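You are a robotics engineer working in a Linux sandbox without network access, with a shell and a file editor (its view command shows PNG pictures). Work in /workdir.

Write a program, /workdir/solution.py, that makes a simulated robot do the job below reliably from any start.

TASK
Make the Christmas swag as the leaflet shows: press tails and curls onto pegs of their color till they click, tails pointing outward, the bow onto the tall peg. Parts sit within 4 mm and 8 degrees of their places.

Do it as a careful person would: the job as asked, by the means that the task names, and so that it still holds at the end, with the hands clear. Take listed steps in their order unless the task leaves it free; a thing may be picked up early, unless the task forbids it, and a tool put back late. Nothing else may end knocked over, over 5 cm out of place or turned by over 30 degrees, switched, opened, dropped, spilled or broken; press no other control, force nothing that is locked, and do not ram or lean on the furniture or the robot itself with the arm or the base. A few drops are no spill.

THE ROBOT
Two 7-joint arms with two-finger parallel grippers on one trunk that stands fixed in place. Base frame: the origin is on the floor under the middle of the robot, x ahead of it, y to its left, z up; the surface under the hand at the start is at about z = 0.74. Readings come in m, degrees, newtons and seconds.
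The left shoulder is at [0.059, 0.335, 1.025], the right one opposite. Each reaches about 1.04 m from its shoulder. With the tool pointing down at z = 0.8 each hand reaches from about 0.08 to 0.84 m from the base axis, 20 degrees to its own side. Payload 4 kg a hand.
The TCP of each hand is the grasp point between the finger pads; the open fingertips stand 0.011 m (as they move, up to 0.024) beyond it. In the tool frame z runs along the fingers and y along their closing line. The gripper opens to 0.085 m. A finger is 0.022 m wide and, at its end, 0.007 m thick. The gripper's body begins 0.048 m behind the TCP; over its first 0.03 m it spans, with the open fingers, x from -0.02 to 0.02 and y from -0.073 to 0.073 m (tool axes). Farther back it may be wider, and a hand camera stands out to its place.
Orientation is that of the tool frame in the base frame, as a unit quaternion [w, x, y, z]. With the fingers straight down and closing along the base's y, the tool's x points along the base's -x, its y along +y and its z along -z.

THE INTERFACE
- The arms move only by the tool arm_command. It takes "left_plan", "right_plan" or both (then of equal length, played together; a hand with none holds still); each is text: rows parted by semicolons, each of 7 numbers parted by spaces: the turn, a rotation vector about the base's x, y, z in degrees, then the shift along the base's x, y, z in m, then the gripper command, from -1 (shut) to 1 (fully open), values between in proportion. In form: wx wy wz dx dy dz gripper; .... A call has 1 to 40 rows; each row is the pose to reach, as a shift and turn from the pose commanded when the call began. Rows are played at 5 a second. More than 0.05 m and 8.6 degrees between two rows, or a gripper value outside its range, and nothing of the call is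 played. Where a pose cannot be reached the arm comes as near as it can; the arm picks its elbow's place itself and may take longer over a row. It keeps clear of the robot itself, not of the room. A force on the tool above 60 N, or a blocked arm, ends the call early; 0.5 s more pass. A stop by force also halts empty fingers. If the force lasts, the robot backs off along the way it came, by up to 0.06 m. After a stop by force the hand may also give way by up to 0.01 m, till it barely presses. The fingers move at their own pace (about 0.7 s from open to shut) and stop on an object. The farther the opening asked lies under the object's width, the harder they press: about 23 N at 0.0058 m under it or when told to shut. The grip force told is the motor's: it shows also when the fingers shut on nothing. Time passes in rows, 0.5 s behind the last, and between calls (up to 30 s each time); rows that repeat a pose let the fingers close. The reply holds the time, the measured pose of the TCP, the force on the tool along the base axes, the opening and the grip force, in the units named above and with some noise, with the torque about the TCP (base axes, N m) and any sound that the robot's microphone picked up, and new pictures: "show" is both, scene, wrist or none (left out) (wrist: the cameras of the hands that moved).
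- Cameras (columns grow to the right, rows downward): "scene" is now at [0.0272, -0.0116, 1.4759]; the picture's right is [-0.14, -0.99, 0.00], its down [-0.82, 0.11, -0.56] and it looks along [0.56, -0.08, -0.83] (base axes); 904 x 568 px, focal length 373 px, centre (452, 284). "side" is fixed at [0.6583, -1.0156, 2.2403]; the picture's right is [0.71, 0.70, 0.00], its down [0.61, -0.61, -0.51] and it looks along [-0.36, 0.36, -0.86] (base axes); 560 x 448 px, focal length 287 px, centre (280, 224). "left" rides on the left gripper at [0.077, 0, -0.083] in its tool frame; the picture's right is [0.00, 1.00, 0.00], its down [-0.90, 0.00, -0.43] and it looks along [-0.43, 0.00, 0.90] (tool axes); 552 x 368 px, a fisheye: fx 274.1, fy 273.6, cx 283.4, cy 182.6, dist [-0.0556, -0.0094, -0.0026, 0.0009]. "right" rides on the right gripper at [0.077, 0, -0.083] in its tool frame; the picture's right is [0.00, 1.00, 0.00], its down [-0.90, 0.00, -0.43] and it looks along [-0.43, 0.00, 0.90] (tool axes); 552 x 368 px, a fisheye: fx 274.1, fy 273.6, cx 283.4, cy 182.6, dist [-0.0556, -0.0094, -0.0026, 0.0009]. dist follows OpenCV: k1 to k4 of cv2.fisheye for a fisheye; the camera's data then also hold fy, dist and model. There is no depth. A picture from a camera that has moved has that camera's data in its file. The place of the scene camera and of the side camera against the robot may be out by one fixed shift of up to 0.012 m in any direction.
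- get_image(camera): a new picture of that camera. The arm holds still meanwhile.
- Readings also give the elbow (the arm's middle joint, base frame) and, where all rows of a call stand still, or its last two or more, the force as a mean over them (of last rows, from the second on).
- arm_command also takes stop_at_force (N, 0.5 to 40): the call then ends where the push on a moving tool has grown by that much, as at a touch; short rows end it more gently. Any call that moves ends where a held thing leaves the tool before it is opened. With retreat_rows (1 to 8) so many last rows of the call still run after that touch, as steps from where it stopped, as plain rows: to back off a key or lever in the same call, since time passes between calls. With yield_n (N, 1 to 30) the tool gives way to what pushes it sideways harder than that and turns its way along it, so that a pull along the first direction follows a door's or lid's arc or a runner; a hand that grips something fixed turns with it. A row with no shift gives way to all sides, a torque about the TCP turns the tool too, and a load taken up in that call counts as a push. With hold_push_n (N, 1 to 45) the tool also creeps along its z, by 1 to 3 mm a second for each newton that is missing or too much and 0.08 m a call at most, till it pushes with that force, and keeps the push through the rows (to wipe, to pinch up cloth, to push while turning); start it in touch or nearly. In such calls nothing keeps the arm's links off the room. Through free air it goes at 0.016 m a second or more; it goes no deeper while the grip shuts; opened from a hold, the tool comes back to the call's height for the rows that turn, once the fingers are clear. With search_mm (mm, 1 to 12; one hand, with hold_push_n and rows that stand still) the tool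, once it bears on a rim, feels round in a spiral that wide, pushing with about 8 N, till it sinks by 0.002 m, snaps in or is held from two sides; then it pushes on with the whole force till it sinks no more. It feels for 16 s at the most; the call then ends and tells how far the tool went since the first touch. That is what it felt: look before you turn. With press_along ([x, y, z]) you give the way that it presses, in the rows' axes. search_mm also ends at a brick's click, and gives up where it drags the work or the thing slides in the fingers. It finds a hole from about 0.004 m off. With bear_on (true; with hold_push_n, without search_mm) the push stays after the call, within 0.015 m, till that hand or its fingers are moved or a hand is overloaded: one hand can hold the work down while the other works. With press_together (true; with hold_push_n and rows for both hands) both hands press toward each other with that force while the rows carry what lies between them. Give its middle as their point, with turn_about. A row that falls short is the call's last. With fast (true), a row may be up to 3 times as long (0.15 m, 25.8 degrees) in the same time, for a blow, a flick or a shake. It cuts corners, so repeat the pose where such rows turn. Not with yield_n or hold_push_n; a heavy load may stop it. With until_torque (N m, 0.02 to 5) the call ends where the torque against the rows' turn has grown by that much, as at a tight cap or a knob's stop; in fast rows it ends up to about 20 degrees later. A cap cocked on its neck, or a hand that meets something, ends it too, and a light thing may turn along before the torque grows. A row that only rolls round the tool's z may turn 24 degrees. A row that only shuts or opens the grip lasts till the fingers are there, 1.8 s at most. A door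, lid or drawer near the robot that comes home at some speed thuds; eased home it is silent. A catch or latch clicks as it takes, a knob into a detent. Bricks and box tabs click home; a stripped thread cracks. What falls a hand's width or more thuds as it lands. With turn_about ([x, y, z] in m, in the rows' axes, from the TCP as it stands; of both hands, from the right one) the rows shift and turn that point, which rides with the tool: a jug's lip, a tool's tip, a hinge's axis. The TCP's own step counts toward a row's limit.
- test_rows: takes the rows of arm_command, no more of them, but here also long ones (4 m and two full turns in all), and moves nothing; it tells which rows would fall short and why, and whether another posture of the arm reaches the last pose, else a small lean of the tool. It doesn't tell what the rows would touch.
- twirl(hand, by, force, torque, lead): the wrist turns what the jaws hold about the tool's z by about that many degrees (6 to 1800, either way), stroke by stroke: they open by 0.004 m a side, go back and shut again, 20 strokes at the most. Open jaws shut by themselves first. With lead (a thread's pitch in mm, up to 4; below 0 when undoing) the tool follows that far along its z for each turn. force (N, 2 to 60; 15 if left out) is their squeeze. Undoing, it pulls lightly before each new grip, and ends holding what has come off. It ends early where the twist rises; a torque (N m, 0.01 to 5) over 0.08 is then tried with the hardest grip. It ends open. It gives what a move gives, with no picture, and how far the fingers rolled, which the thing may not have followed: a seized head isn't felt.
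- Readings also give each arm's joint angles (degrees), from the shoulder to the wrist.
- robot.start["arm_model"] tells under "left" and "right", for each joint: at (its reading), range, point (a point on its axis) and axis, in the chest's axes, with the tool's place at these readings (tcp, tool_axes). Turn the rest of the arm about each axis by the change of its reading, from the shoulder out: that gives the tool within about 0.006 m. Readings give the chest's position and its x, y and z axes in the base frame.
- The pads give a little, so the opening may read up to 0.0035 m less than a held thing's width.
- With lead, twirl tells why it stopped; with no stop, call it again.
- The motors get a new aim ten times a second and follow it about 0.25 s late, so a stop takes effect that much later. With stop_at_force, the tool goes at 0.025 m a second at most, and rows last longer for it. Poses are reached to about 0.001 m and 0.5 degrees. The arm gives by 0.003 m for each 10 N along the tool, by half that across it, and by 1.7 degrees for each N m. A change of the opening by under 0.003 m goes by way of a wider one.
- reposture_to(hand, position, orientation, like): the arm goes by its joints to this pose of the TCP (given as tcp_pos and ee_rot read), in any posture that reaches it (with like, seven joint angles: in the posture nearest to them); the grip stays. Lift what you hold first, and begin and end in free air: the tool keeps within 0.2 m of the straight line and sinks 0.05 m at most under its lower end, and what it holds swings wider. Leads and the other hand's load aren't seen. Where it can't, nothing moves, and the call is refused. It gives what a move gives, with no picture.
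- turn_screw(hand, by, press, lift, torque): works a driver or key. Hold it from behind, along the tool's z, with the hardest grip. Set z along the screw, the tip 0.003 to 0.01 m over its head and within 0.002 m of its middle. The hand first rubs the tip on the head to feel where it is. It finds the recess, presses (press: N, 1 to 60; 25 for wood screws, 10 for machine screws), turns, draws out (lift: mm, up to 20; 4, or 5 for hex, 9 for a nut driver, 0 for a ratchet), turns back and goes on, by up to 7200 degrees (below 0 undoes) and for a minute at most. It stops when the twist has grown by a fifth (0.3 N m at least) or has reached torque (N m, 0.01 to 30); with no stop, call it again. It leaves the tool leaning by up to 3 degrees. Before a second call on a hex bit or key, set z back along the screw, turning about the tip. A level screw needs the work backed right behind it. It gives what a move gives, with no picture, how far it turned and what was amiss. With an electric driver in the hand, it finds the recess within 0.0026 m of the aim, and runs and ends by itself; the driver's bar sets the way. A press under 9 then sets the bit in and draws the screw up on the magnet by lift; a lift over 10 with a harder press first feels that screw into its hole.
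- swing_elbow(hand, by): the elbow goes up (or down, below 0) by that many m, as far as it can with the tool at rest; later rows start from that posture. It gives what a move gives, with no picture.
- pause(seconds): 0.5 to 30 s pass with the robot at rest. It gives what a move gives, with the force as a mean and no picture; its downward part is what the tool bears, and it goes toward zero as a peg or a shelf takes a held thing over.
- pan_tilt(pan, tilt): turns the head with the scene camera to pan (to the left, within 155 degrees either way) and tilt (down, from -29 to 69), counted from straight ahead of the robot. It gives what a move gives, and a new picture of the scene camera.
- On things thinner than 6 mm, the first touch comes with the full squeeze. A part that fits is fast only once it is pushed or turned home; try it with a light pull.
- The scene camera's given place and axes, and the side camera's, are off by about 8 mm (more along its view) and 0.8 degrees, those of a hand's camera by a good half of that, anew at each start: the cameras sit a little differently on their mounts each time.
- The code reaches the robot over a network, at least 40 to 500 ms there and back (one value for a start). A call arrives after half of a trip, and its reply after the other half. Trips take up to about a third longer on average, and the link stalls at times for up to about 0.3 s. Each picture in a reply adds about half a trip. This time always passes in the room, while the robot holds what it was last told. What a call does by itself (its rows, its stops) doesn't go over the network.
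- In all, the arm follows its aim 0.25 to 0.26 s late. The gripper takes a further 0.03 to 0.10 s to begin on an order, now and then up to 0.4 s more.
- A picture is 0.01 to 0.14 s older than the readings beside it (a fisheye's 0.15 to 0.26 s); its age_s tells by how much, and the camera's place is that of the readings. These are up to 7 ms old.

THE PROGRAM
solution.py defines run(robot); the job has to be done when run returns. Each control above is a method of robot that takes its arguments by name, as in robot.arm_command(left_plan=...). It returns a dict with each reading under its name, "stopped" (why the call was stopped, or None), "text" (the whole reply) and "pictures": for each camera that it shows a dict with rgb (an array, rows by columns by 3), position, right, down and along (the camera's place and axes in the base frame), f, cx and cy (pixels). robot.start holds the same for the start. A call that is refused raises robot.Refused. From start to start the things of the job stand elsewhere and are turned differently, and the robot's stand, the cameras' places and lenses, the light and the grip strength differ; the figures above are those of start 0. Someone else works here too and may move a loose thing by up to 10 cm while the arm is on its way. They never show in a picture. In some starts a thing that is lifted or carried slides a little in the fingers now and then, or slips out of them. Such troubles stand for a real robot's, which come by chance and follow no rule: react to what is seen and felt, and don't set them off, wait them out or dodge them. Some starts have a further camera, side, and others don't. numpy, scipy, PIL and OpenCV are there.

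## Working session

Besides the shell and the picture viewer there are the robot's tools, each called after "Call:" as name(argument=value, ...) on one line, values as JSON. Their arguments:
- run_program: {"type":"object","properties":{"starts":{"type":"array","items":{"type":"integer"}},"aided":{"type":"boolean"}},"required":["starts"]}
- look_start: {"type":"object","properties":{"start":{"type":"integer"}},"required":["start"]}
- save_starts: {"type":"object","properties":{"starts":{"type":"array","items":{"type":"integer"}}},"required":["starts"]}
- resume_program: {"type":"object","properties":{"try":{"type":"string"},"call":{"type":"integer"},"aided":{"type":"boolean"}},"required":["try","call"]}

Start 0 reads:
clock: 0.0
left_tcp_pos: [0.5066, 0.1967, 1.04]
left_ee_rot: [0.0, 0.0, 1.0, 0.0]
left_contact_force: [-1.0, 0.1, 0.1]
left_ft_torque: [-0.02, 0.0, 0.0]
left_grip_width: 0.085
left_gripper_force: 0.0
left_joint angles: [-6.6, 26.4, -36.9, 78.9, 15.7, 79.8, 149.9]
left_elbow: [0.2421, 0.3593, 1.3995]
right_tcp_pos: [0.5039, -0.2037, 1.0247]
right_ee_rot: [0.0, 0.0, 1.0, 0.0]
right_contact_force: [0.4, 0.1, -0.9]
right_ft_torque: [-0.01, 0.0, -0.03]
right_grip_width: 0.0851
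right_gripper_force: 0.0
right_joint angles: [-15.4, 30.4, -51.4, 81.6, 23.7, 79.2, 143.5]
right_elbow: [0.258, -0.394, 1.3893]
chest position: [0.0002, 0.0, 1.0247]
chest axes: [[1.0, -0.0002, 0.0], [0.0002, 1.0, 0.0], [0.0, 0.0, 1.0]]
head pan, tilt: [-7.9, 55.7]
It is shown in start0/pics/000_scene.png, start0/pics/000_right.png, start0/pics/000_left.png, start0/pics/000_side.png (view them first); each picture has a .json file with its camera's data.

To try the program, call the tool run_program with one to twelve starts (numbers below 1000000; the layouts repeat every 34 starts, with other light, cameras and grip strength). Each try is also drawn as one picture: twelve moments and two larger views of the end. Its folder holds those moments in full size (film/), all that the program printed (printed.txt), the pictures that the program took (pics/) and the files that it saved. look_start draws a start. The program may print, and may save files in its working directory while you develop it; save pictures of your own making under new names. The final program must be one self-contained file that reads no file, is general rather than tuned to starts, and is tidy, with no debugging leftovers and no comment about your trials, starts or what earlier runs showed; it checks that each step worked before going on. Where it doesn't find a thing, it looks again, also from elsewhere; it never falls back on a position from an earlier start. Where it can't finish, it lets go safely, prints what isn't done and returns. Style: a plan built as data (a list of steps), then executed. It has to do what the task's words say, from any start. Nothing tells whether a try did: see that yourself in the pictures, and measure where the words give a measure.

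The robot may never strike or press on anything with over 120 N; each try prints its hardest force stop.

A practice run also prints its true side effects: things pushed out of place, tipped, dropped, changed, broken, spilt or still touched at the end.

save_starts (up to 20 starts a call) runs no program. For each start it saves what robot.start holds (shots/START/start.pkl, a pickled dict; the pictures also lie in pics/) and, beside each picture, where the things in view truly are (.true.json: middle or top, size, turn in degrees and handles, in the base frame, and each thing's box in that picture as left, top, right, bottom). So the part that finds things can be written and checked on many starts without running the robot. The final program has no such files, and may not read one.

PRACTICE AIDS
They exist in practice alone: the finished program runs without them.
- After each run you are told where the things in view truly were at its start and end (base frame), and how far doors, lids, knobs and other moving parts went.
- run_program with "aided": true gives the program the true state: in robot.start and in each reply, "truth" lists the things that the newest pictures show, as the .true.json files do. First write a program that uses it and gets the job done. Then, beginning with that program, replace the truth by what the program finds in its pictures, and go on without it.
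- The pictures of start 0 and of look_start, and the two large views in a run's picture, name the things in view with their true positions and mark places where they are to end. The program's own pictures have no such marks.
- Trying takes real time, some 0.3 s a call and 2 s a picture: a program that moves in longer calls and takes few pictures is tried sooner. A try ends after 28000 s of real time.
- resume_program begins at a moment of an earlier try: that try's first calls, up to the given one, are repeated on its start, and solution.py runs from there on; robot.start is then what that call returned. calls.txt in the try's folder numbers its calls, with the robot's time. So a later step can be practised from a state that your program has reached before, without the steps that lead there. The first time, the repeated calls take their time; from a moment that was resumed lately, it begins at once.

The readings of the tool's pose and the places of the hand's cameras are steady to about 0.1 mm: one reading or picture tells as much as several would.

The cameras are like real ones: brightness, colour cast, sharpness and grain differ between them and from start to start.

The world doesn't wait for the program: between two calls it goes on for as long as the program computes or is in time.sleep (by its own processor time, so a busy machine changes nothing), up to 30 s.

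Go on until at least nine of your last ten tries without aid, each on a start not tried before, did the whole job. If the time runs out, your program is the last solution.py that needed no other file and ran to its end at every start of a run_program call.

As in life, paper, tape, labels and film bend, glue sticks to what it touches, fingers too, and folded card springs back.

```bash
cd /workdir; ls -laR . | head -50; for f in start0/pics/*.json; do echo $f; cat $f; echo; done; nproc; python3 -c "import cv2, scipy, numpy; print(cv2.__version__, scipy.__version__, numpy.__version__)"; pip list 2>/dev/null
```

```text
.:
total 16
drwxr-xr-x  4 agent agent 4096 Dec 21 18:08 .
drwxr-xr-x 22 root  root  4096 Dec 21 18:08 ..
drwxr-xr-x  2 agent agent 4096 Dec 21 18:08 pics
drwxr-xr-x  3 agent agent 4096 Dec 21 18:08 start0

./pics:
total 8
drwxr-xr-x 2 agent agent 4096 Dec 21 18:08 .
drwxr-xr-x 4 agent agent 4096 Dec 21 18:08 ..

./start0:
total 12
drwxr-xr-x 3 agent agent 4096 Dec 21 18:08 .
drwxr-xr-x 4 agent agent 4096 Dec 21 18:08 ..
drwxr-xr-x 2 agent agent 4096 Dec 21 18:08 pics

./start0/pics:
total 1672
drwxr-xr-x 2 agent agent   4096 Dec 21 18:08 .
drwxr-xr-x 3 agent agent   4096 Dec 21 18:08 ..
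-rw-r--r-- 1 agent agent    275 Jan  1  1970 000_left.json
-rw-r--r-- 1 agent agent 297925 Jan  1  1970 000_left.png
-rw-r--r-- 1 agent agent    275 Jan  1  1970 000_right.json
-rw-r--r-- 1 agent agent 313595 Jan  1  1970 000_right.png
-rw-r--r-- 1 agent agent    200 Jan  1  1970 000_scene.json
-rw-r--r-- 1 agent agent 688062 Jan  1  1970 000_scene.png
-rw-r--r-- 1 agent agent    198 Jan  1  1970 000_side.json
-rw-r--r-- 1 agent agent 384064 Jan  1  1970 000_side.png
start0/pics/000_left.json
{"position": [0.4294, 0.1966, 1.1231], "right": [0.0005, 1.0, -0.0003], "down": [0.9023, -0.0003, 0.4312], "along": [0.4312, -0.0006, -0.9023], "f": 274.1, "cx": 283.4, "cy": 182.6, "fy": 273.6, "dist": [-0.0556, -0.0094, -0.0026, 0.0009], "model": "fisheye", "age_s": 0.229}
start0/pics/000_right.json
{"position": [0.4278, -0.2032, 1.1069], "right": [0.0007, 1.0, 0.0002], "down": [0.9025, -0.0007, 0.4307], "along": [0.4307, -0.0001, -0.9025], "f": 274.1, "cx": 283.4, "cy": 182.6, "fy": 273.6, "dist": [-0.0556, -0.0094, -0.0026, 0.0009], "model": "fisheye", "age_s": 0.179}
start0/pics/000_scene.json
{"position": [0.0272, -0.0116, 1.4759], "right": [-0.1378, -0.9905, 0.0], "down": [-0.8186, 0.1139, -0.5629], "along": [0.5575, -0.0776, -0.8265], "f": 372.6, "cx": 452.0, "cy": 284.0, "age_s": 0.046}
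start0/pics/000_side.json
{"position": [0.6583, -1.0156, 2.2403], "right": [0.7104, 0.7038, 0.0], "down": [0.6063, -0.6121, -0.5077], "along": [-0.3573, 0.3607, -0.8615], "f": 286.9, "cx": 280.0, "cy": 224.0, "age_s": 0.044}
2
4.12.0 1.16.1 2.3.5
```

View /workdir/start0/pics/000_scene.png

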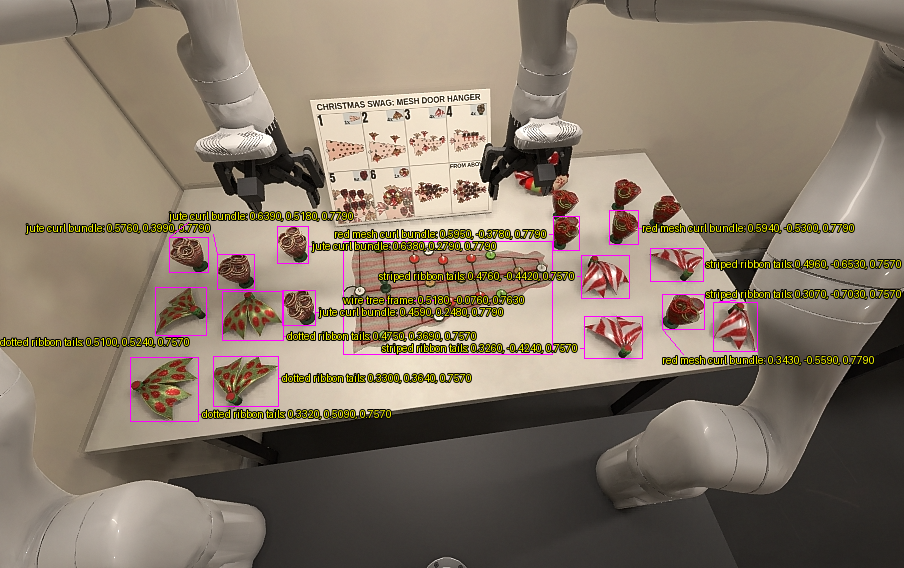

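View /workdir/start0/pics/000_right.png

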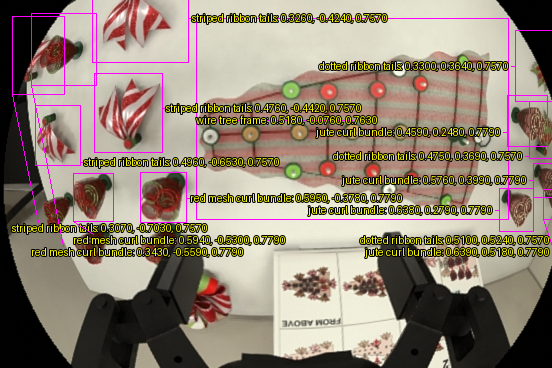

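View /workdir/start0/pics/000_left.png

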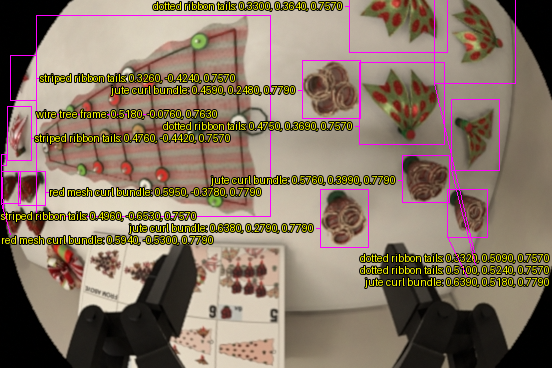

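View /workdir/start0/pics/000_side.png

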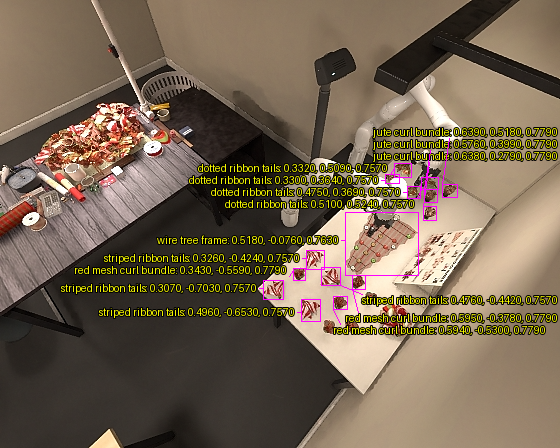

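Call:
save_starts(starts=[0,1,2,3,4,5,6,7,8,9,10,11,12,13,14,15,16,17,18,19])

```text
shots/0: start.pkl, pics/000_scene.true.json, pics/000_right.true.json, pics/000_left.true.json, pics/000_side.true.json
shots/1: start.pkl, pics/000_scene.true.json, pics/000_right.true.json, pics/000_left.true.json, pics/000_side.true.json
shots/2: start.pkl, pics/000_scene.true.json, pics/000_right.true.json, pics/000_left.true.json, pics/000_side.true.json
shots/3: start.pkl, pics/000_scene.true.json, pics/000_right.true.json, pics/000_left.true.json, pics/000_side.true.json
shots/4: start.pkl, pics/000_scene.true.json, pics/000_right.true.json, pics/000_left.true.json, pics/000_side.true.json
shots/5: start.pkl, pics/000_scene.true.json, pics/000_right.true.json, pics/000_left.true.json, pics/000_side.true.json
shots/6: start.pkl, pics/000_scene.true.json, pics/000_right.true.json, pics/000_left.true.json, pics/000_side.true.json
shots/7: start.pkl, pics/000_scene.true.json, pics/000_right.true.json, pics/000_left.true.json, pics/000_side.true.json
shots/8: start.pkl, pics/000_scene.true.json, pics/000_right.true.json, pics/000_left.true.json, pics/000_side.true.json
shots/9: start.pkl, pics/000_scene.true.json, pics/000_right.true.json, pics/000_left.true.json, pics/000_side.true.json
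shots/10: start.pkl, pics/000_scene.true.json, pics/000_right.true.json, pics/000_left.true.json, pics/000_side.true.json
shots/11: start.pkl, pics/000_scene.true.json, pics/000_right.true.json, pics/000_left.true.json, pics/000_side.true.json
shots/12: start.pkl, pics/000_scene.true.json, pics/000_right.true.json, pics/000_left.true.json, pics/000_side.true.json
shots/13: start.pkl, pics/000_scene.true.json, pics/000_right.true.json, pics/000_left.true.json, pics/000_side.true.json
shots/14: start.pkl, pics/000_scene.true.json, pics/000_right.true.json, pics/000_left.true.json, pics/000_side.true.json
shots/15: start.pkl, pics/000_scene.true.json, pics/000_right.true.json, pics/000_left.true.json, pics/000_side.true.json
shots/16: start.pkl, pics/000_scene.true.json, pics/000_right.true.json, pics/000_left.true.json, pics/000_side.true.json
shots/17: start.pkl, pics/000_scene.true.json, pics/000_right.true.json, pics/000_left.true.json, pics/000_side.true.json
shots/18: start.pkl, pics/000_scene.true.json, pics/000_right.true.json, pics/000_left.true.json, pics/000_side.true.json
shots/19: start.pkl, pics/000_scene.true.json, pics/000_right.true.json, pics/000_left.true.json, pics/000_side.true.json
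```

```bash
cd /workdir; ls shots/0 shots/0/pics; cat shots/0/pics/000_scene.true.json; echo; python3 -c "
import pickle
d=pickle.load(open('shots/0/start.pkl','rb'))
for k,v in d.items():
    if k=='pictures':
        for c,p in v.items(): print(c,{a:(b if a!='rgb' else b.shape) for a,b in p.items()})
    else: print(k,':',v)
"
```

```text
shots/0:
pics
start.pkl

shots/0/pics:
000_left.json
000_left.png
000_left.true.json
000_right.json
000_right.png
000_right.true.json
000_scene.json
000_scene.png
000_scene.true.json
000_side.json
000_side.png
000_side.true.json
{"time_s": 0.0, "things": [{"name": "wire tree frame", "centre": [0.518, -0.076, 0.763], "size": [0.497, 0.305, 0.048], "yaw": -89.0, "tilt": 0, "foot_top_z": [0.739, 0.787], "box": [343, 241, 552, 354]}, {"name": "dotted ribbon tails", "centre": [0.33, 0.364, 0.757], "size": [0.102, 0.127, 0.034], "yaw": -6.0, "tilt": 0, "foot_top_z": [0.74, 0.774], "box": [213, 356, 278, 406]}, {"name": "dotted ribbon tails", "centre": [0.332, 0.509, 0.757], "size": [0.102, 0.127, 0.034], "yaw": -93.0, "tilt": 0, "foot_top_z": [0.74, 0.774], "box": [130, 357, 198, 421]}, {"name": "dotted ribbon tails", "centre": [0.475, 0.369, 0.757], "size": [0.102, 0.127, 0.034], "yaw": -174.0, "tilt": 0, "foot_top_z": [0.74, 0.774], "box": [222, 291, 283, 340]}, {"name": "dotted ribbon tails", "centre": [0.51, 0.524, 0.757], "size": [0.102, 0.127, 0.034], "yaw": 71.0, "tilt": 0, "foot_top_z": [0.74, 0.774], "box": [155, 287, 206, 335]}, {"name": "striped ribbon tails", "centre": [0.326, -0.424, 0.757], "size": [0.102, 0.127, 0.034], "yaw": -4.0, "tilt": 0, "foot_top_z": [0.74, 0.774], "box": [584, 316, 642, 358]}, {"name": "striped ribbon tails", "centre": [0.307, -0.703, 0.757], "size": [0.102, 0.127, 0.034], "yaw": 168.0, "tilt": 0, "foot_top_z":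 [0.74, 0.774], "box": [713, 302, 757, 351]}, {"name": "striped ribbon tails", "centre": [0.476, -0.442, 0.757], "size": [0.102, 0.127, 0.034], "yaw": -171.0, "tilt": 0, "foot_top_z": [0.74, 0.774], "box": [581, 255, 629, 298]}, {"name": "striped ribbon tails", "centre": [0.496, -0.653, 0.757], "size": [0.102, 0.127, 0.034], "yaw": -9.0, "tilt": 0, "foot_top_z": [0.74, 0.774], "box": [650, 248, 703, 281]}, {"name": "jute curl bundle", "centre": [0.459, 0.248, 0.779], "size": [0.052, 0.052, 0.078], "yaw": -154.0, "tilt": 0, "foot_top_z": [0.74, 0.818], "box": [282, 290, 315, 325]}, {"name": "jute curl bundle", "centre": [0.638, 0.279, 0.779], "size": [0.052, 0.052, 0.078], "yaw": -62.0, "tilt": 0, "foot_top_z": [0.74, 0.818], "box": [277, 226, 308, 263]}, {"name": "jute curl bundle", "centre": [0.576, 0.399, 0.779], "size": [0.052, 0.052, 0.078], "yaw": 96.0, "tilt": 0, "foot_top_z": [0.74, 0.818], "box": [217, 254, 254, 289]}, {"name": "jute curl bundle", "centre": [0.639, 0.518, 0.779], "size": [0.052, 0.052, 0.078], "yaw": -8.0, "tilt": 0, "foot_top_z": [0.74, 0.818], "box": [169, 237, 208, 272]}, {"name": "red mesh curl bundle", "centre": [0.595, -0.378, 0.779], "size": [0.052, 0.052, 0.078], "yaw": -108.0, "tilt": 0, "foot_top_z": [0.74, 0.818], "box": [553, 216, 579, 250]}, {"name": "red mesh curl bundle", "centre": [0.594, -0.53, 0.779], "size": [0.052, 0.052, 0.078], "yaw": -19.0, "tilt": 0, "foot_top_z": [0.74, 0.818], "box": [609, 210, 638, 244]}, {"name": "red mesh curl bundle", "centre": [0.343, -0.559, 0.779], "size": [0.052, 0.052, 0.078], "yaw": -136.0, "tilt": 0, "foot_top_z": [0.74, 0.818], "box": [662, 294, 704, 329]}]}
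stopped : None
text : clock: 0.0
left_tcp_pos: [0.5066, 0.1967, 1.04]
left_ee_rot: [0.0, 0.0, 1.0, 0.0]
left_contact_force: [-1.0, 0.1, 0.1]
left_ft_torque: [-0.02, 0.0, 0.0]
left_grip_width: 0.085
left_gripper_force: 0.0
left_joint angles: [-6.6, 26.4, -36.9, 78.9, 15.7, 79.8, 149.9]
left_elbow: [0.2421, 0.3593, 1.3995]
right_tcp_pos: [0.5039, -0.2037, 1.0247]
right_ee_rot: [0.0, 0.0, 1.0, 0.0]
right_contact_force: [0.4, 0.1, -0.9]
right_ft_torque: [-0.01, 0.0, -0.03]
right_grip_width: 0.0851
right_gripper_force: 0.0
right_joint angles: [-15.4, 30.4, -51.4, 81.6, 23.7, 79.2, 143.5]
right_elbow: [0.258, -0.394, 1.3893]
chest position: [0.0002, 0.0, 1.0247]
chest axes: [[1.0, -0.0002, 0.0], [0.0002, 1.0, 0.0], [0.0, 0.0, 1.0]]
head pan, tilt: [-7.9, 55.7]
clock : 0.0
left_tcp_pos : [0.5066, 0.1967, 1.04]
left_ee_rot : [0.0, 0.0, 1.0, 0.0]
left_contact_force : [-1.0, 0.1, 0.1]
left_ft_torque : [-0.02, 0.0, 0.0]
left_grip_width : 0.085
left_gripper_force : 0.0
left_joint angles : [-6.6, 26.4, -36.9, 78.9, 15.7, 79.8, 149.9]
left_elbow : [0.2421, 0.3593, 1.3995]
right_tcp_pos : [0.5039, -0.2037, 1.0247]
right_ee_rot : [0.0, 0.0, 1.0, 0.0]
right_contact_force : [0.4, 0.1, -0.9]
right_ft_torque : [-0.01, 0.0, -0.03]
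right_grip_width : 0.0851
right_gripper_force : 0.0
right_joint angles : [-15.4, 30.4, -51.4, 81.6, 23.7, 79.2, 143.5]
right_elbow : [0.258, -0.394, 1.3893]
chest position : [0.0002, 0.0, 1.0247]
chest axes : [[1.0, -0.0002, 0.0], [0.0002, 1.0, 0.0], [0.0, 0.0, 1.0]]
head pan, tilt : [-7.9, 55.7]
scene {'position': array([ 0.0272, -0.0116,  1.4759]), 'right': array([-0.1378, -0.9905,  0.    ]), 'down': array([-0.8186,  0.1139, -0.5629]), 'along': array([ 0.5575, -0.0776, -0.8265]), 'f': 372.6, 'cx': 452.0, 'cy': 284.0, 'age_s': 0.046, 'rgb': (568, 904, 3)}
right {'position': array([ 0.4278, -0.2032,  1.1069]), 'right': array([7.e-04, 1.e+00, 2.e-04]), 'down': array([ 9.025e-01, -7.000e-04,  4.307e-01]), 'along': array([ 4.307e-01, -1.000e-04, -9.025e-01]), 'f': 274.1, 'cx': 283.4, 'cy': 182.6, 'fy': 273.6, 'dist': array([-0.0556, -0.0094, -0.0026,  0.0009]), 'model': 'fisheye', 'age_s': 0.179, 'rgb': (368, 552, 3)}
left {'position': array([0.4294, 0.1966, 1.1231]), 'right': array([ 5.e-04,  1.e+00, -3.e-04]), 'down': array([ 9.023e-01, -3.000e-04,  4.312e-01]), 'along': array([ 4.312e-01, -6.000e-04, -9.023e-01]), 'f': 274.1, 'cx': 283.4, 'cy': 182.6, 'fy': 273.6, 'dist': array([-0.0556, -0.0094, -0.0026,  0.0009]), 'model': 'fisheye', 'age_s': 0.229, 'rgb': (368, 552, 3)}
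side {'position': array([ 0.6583, -1.0156,  2.2403]), 'right': array([0.7104, 0.7038, 0.    ]), 'down': array([ 0.6063, -0.6121, -0.5077]), 'along': array([-0.3573,  0.3607, -0.8615]), 'f': 286.9, 'cx': 280.0, 'cy': 224.0, 'age_s': 0.044, 'rgb': (448, 560, 3)}
arm_model : {'left': {'at': [-6.65, 26.38, -36.89, 78.95, 15.73, 79.76, 149.88], 'range': [[-175.0, 175.0], [-126.0, 126.0], [-175.0, 175.0], [2.0, 145.0], [-175.0, 175.0], [-117.0, 117.0], [-175.0, 175.0]], 'point': [[0.06, 0.33, -0.1284], [0.0594, 0.3353, 0.0], [0.1515, 0.3525, 0.1885], [0.2415, 0.3578, 0.3786], [0.4161, 0.2494, 0.3435], [0.5062, 0.197, 0.3247], [0.5063, 0.1968, 0.1572]], 'axis': [[0.0, 0.0, -1.0], [-0.1158, 0.9933, 0.0], [0.4413, 0.0514, 0.8959], [0.4416, 0.8567, -0.2667], [0.8513, -0.4939, -0.177], [0.5019, 0.865, 0.0001], [0.0007, -0.0003, -1.0]], 'slides': [False, False, False, False, False, False, False], 'tcp': [0.5064, 0.1967, 0.0152], 'tool_axes': [[-1.0, 0.0, -0.0007], [0.0, 1.0, -0.0003], [0.0007, -0.0003, -1.0]]}, 'right': {'at': [-15.36, 30.36, -51.37, 81.63, 23.69, 79.25, 143.47], 'range': [[-175.0, 175.0], [-126.0, 126.0], [-175.0, 175.0], [2.0, 145.0], [-175.0, 175.0], [-117.0, 117.0], [-175.0, 175.0]], 'point': [[0.06, -0.33, -0.1284], [0.0586, -0.3352, 0.0], [0.1594, -0.3695, 0.1815], [0.2589, -0.3927, 0.3656], [0.4203, -0.2659, 0.3292], [0.5039, -0.2038, 0.3094], [0.5038, -0.2036, 0.142]], 'axis': [[0.0, 0.0, 1.0], [0.2648, 0.9643, 0.0], [-0.4873, 0.1339, -0.8629], [-0.4846, 0.7806, 0.3948], [-0.7896, -0.5846, 0.1866], [-0.595, 0.8037, 0.0001], [0.0001, -0.0001, 1.0]], 'slides': [False, False, False, False, False, False, False], 'tcp': [0.5038, -0.2036, -0.0001], 'tool_axes': [[-1.0, 0.0003, 0.0001], [0.0003, 1.0, 0.0001], [-0.0001, 0.0001, -1.0]]}}
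```

View /workdir/shots/0/pics/000_scene.png

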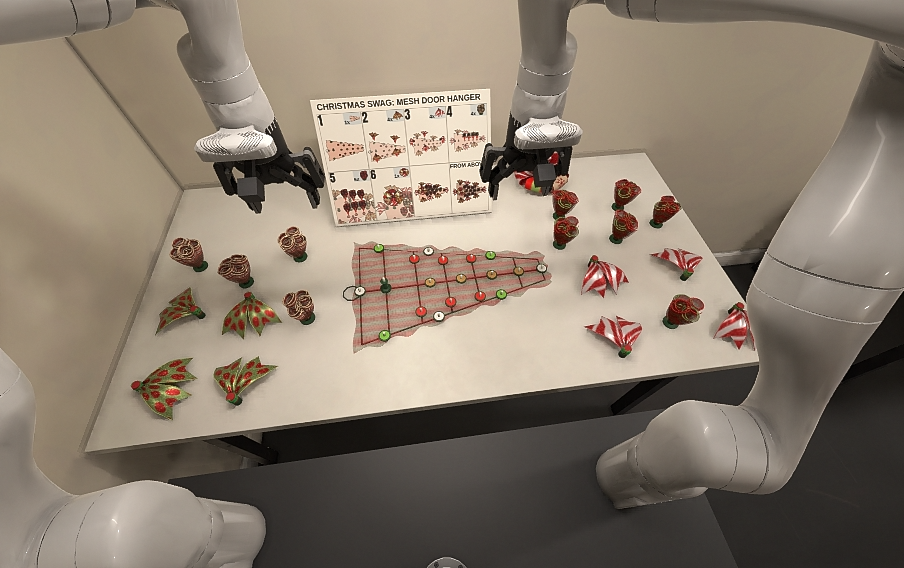

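```bash
cd /workdir; mkdir -p v; python3 -c "
import cv2,numpy as np
im=cv2.imread('shots/0/pics/000_scene.png')
cv2.imwrite('v/a.png',cv2.resize(im[80:370,290:590],None,fx=4,fy=4,interpolation=cv2.INTER_CUBIC))
l=cv2.imread('shots/0/pics/000_left.png');r=cv2.imread('shots/0/pics/000_right.png')
cv2.imwrite('v/b.png',cv2.resize(np.vstack([l,r]),None,fx=2,fy=2,interpolation=cv2.INTER_CUBIC))
ims=[cv2.imread(f'shots/{i}/pics/000_scene.png') for i in range(1,7)]
cv2.imwrite('v/c.png',np.vstack([np.hstack(ims[i:i+2]) for i in (0,2,4)]))
"
```

```text
(no output)
```

View /workdir/v/a.png

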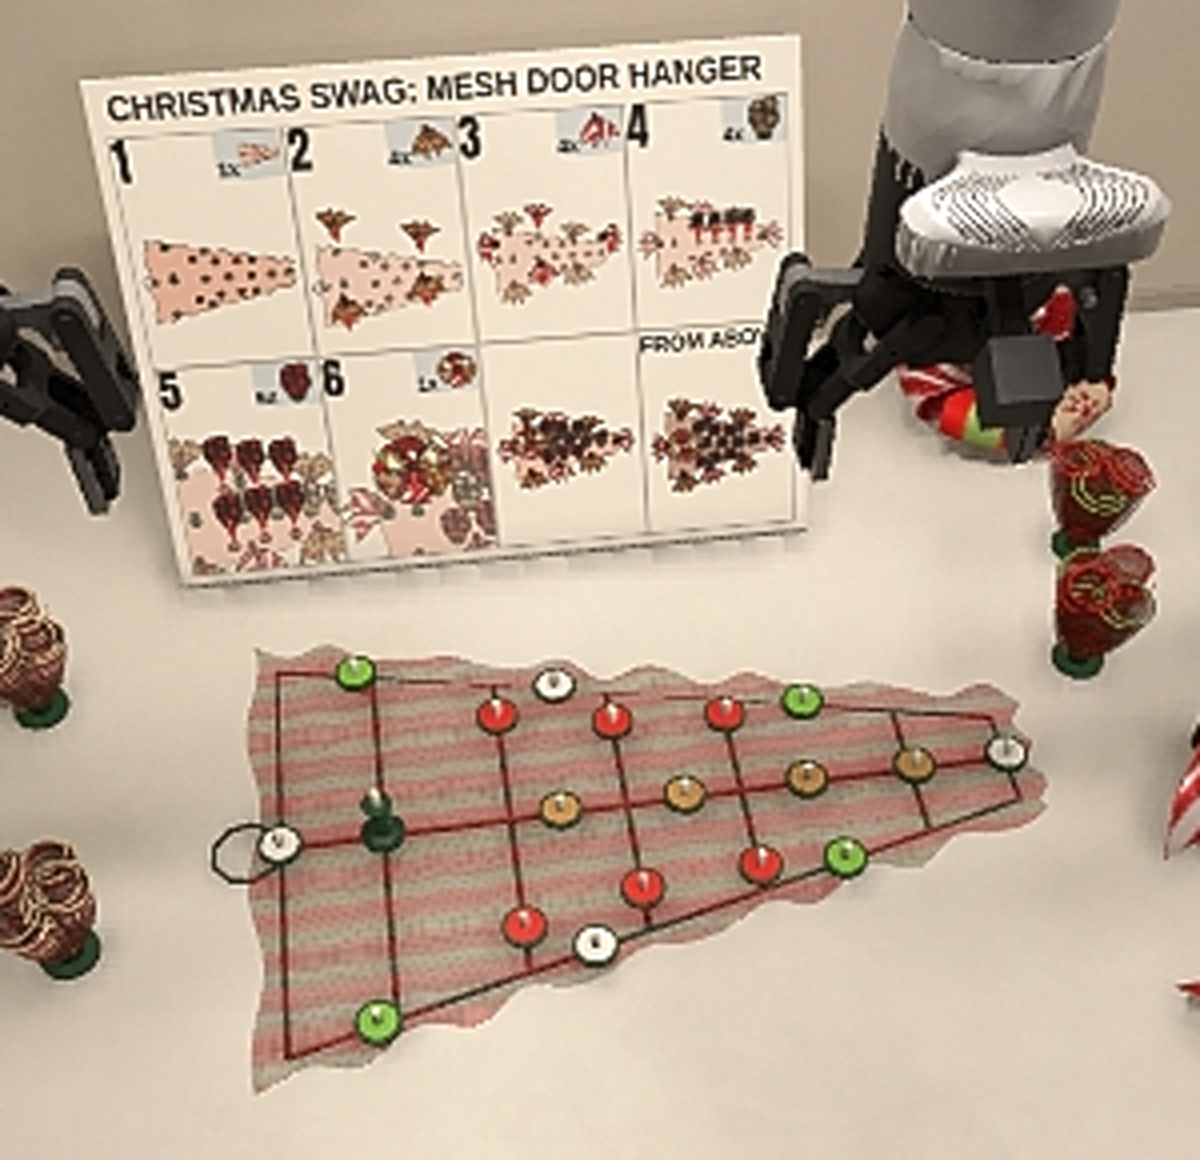

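View /workdir/v/b.png

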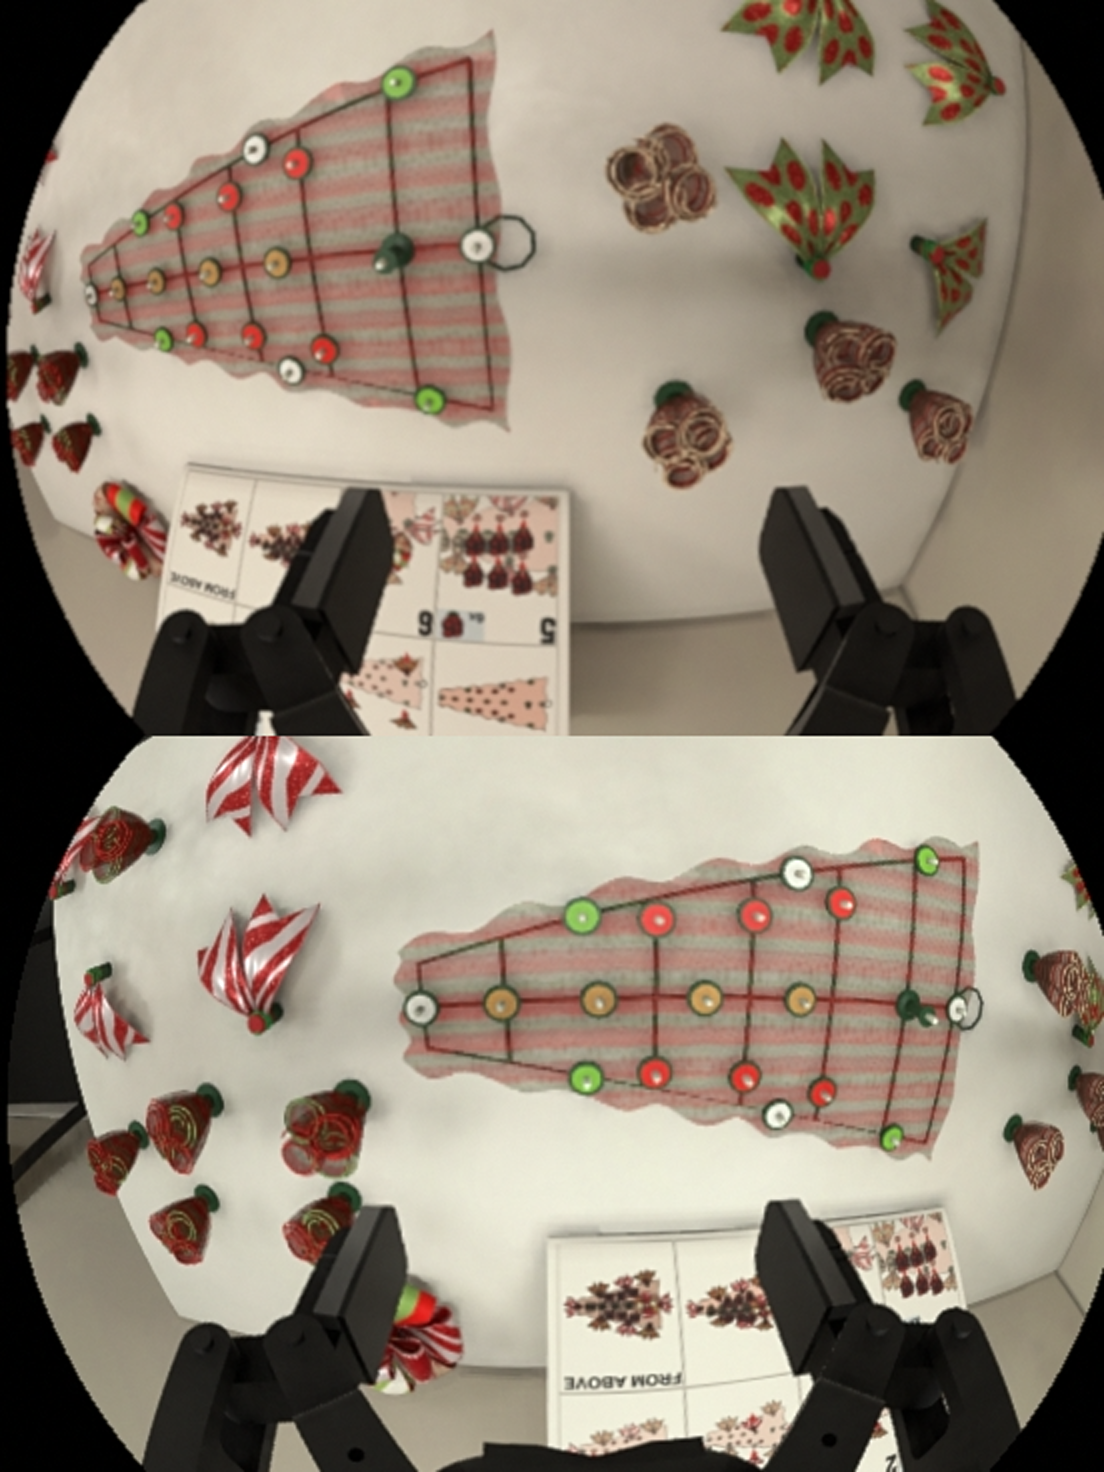

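View /workdir/v/c.png

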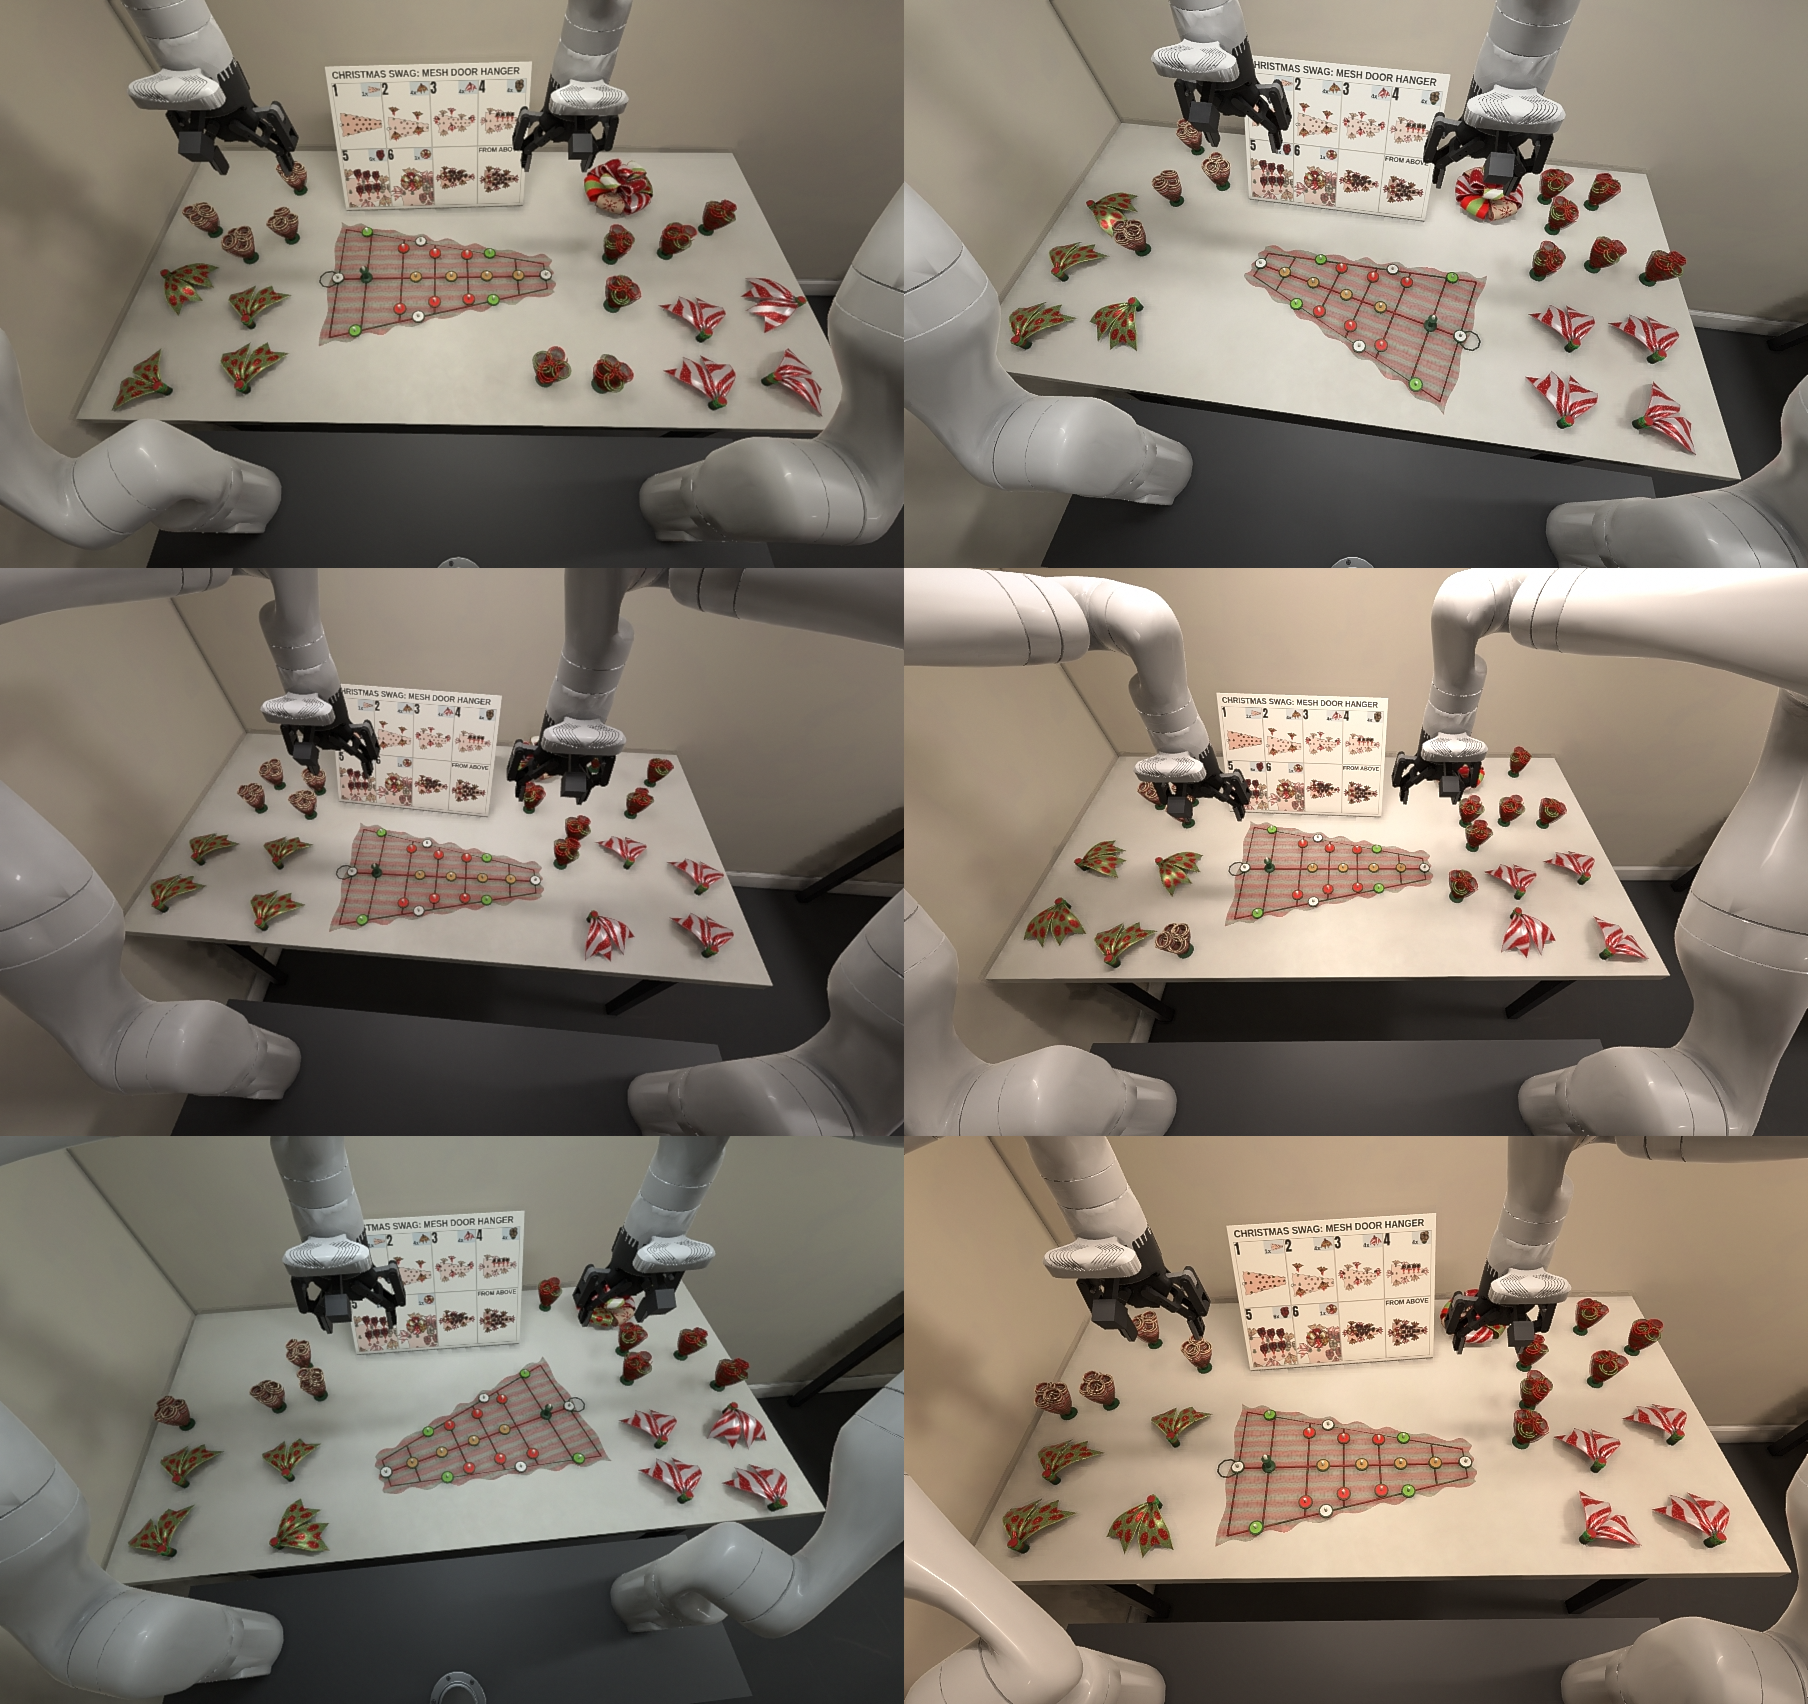

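Call:
save_starts(starts=[20,21,22,23,24,25,26,27,28,29,30,31,32,33])

```text
shots/20: start.pkl, pics/000_scene.true.json, pics/000_right.true.json, pics/000_left.true.json, pics/000_side.true.json
shots/21: start.pkl, pics/000_scene.true.json, pics/000_right.true.json, pics/000_left.true.json, pics/000_side.true.json
shots/22: start.pkl, pics/000_scene.true.json, pics/000_right.true.json, pics/000_left.true.json, pics/000_side.true.json
shots/23: start.pkl, pics/000_scene.true.json, pics/000_right.true.json, pics/000_left.true.json, pics/000_side.true.json
shots/24: start.pkl, pics/000_scene.true.json, pics/000_right.true.json, pics/000_left.true.json, pics/000_side.true.json
shots/25: start.pkl, pics/000_scene.true.json, pics/000_right.true.json, pics/000_left.true.json, pics/000_side.true.json
shots/26: start.pkl, pics/000_scene.true.json, pics/000_right.true.json, pics/000_left.true.json, pics/000_side.true.json
shots/27: start.pkl, pics/000_scene.true.json, pics/000_right.true.json, pics/000_left.true.json, pics/000_side.true.json
shots/28: start.pkl, pics/000_scene.true.json, pics/000_right.true.json, pics/000_left.true.json, pics/000_side.true.json
shots/29: start.pkl, pics/000_scene.true.json, pics/000_right.true.json, pics/000_left.true.json, pics/000_side.true.json
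shots/30: start.pkl, pics/000_scene.true.json, pics/000_right.true.json, pics/000_left.true.json, pics/000_side.true.json
shots/31: start.pkl, pics/000_scene.true.json, pics/000_right.true.json, pics/000_left.true.json, pics/000_side.true.json
shots/32: start.pkl, pics/000_scene.true.json, pics/000_right.true.json, pics/000_left.true.json, pics/000_side.true.json
shots/33: start.pkl, pics/000_scene.true.json, pics/000_right.true.json, pics/000_left.true.json, pics/000_side.true.json
```

Call:
look_start(start=1)

```text
clock: 0.0
left_tcp_pos: [0.4565, 0.2949, 1.0722]
left_ee_rot: [0.0, 0.0, 1.0, 0.0]
left_contact_force: [0.3, 0.5, 0.1]
left_ft_torque: [0.02, 0.02, -0.01]
left_grip_width: 0.0852
left_gripper_force: 0.1
left_joint angles: [-40.4, 24.4, -67.8, 86.4, 22.6, 84.3, 152.2]
left_elbow: [0.1831, 0.4472, 1.4089]
right_tcp_pos: [0.5221, -0.1491, 1.0199]
right_ee_rot: [0.0, -0.001, 1.0, 0.002]
right_contact_force: [0.1, 0.1, 0.8]
right_ft_torque: [0.02, -0.01, -0.01]
right_grip_width: 0.0852
right_gripper_force: 0.1
right_joint angles: [-1.9, 32.3, -40.4, 75.2, 20.5, 79.7, 142.4]
right_elbow: [0.2806, -0.343, 1.3842]
chest position: [0.0001, -0.0, 1.0249]
chest axes: [[1.0, -0.0002, 0.0], [0.0002, 1.0, 0.0], [0.0, 0.0, 1.0]]
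head pan, tilt: [0.7, 57.9]
pictures: runs/003_start1/pics/000_scene.png, runs/003_start1/pics/000_right.png, runs/003_start1/pics/000_left.png, runs/003_start1/pics/000_side.png
```

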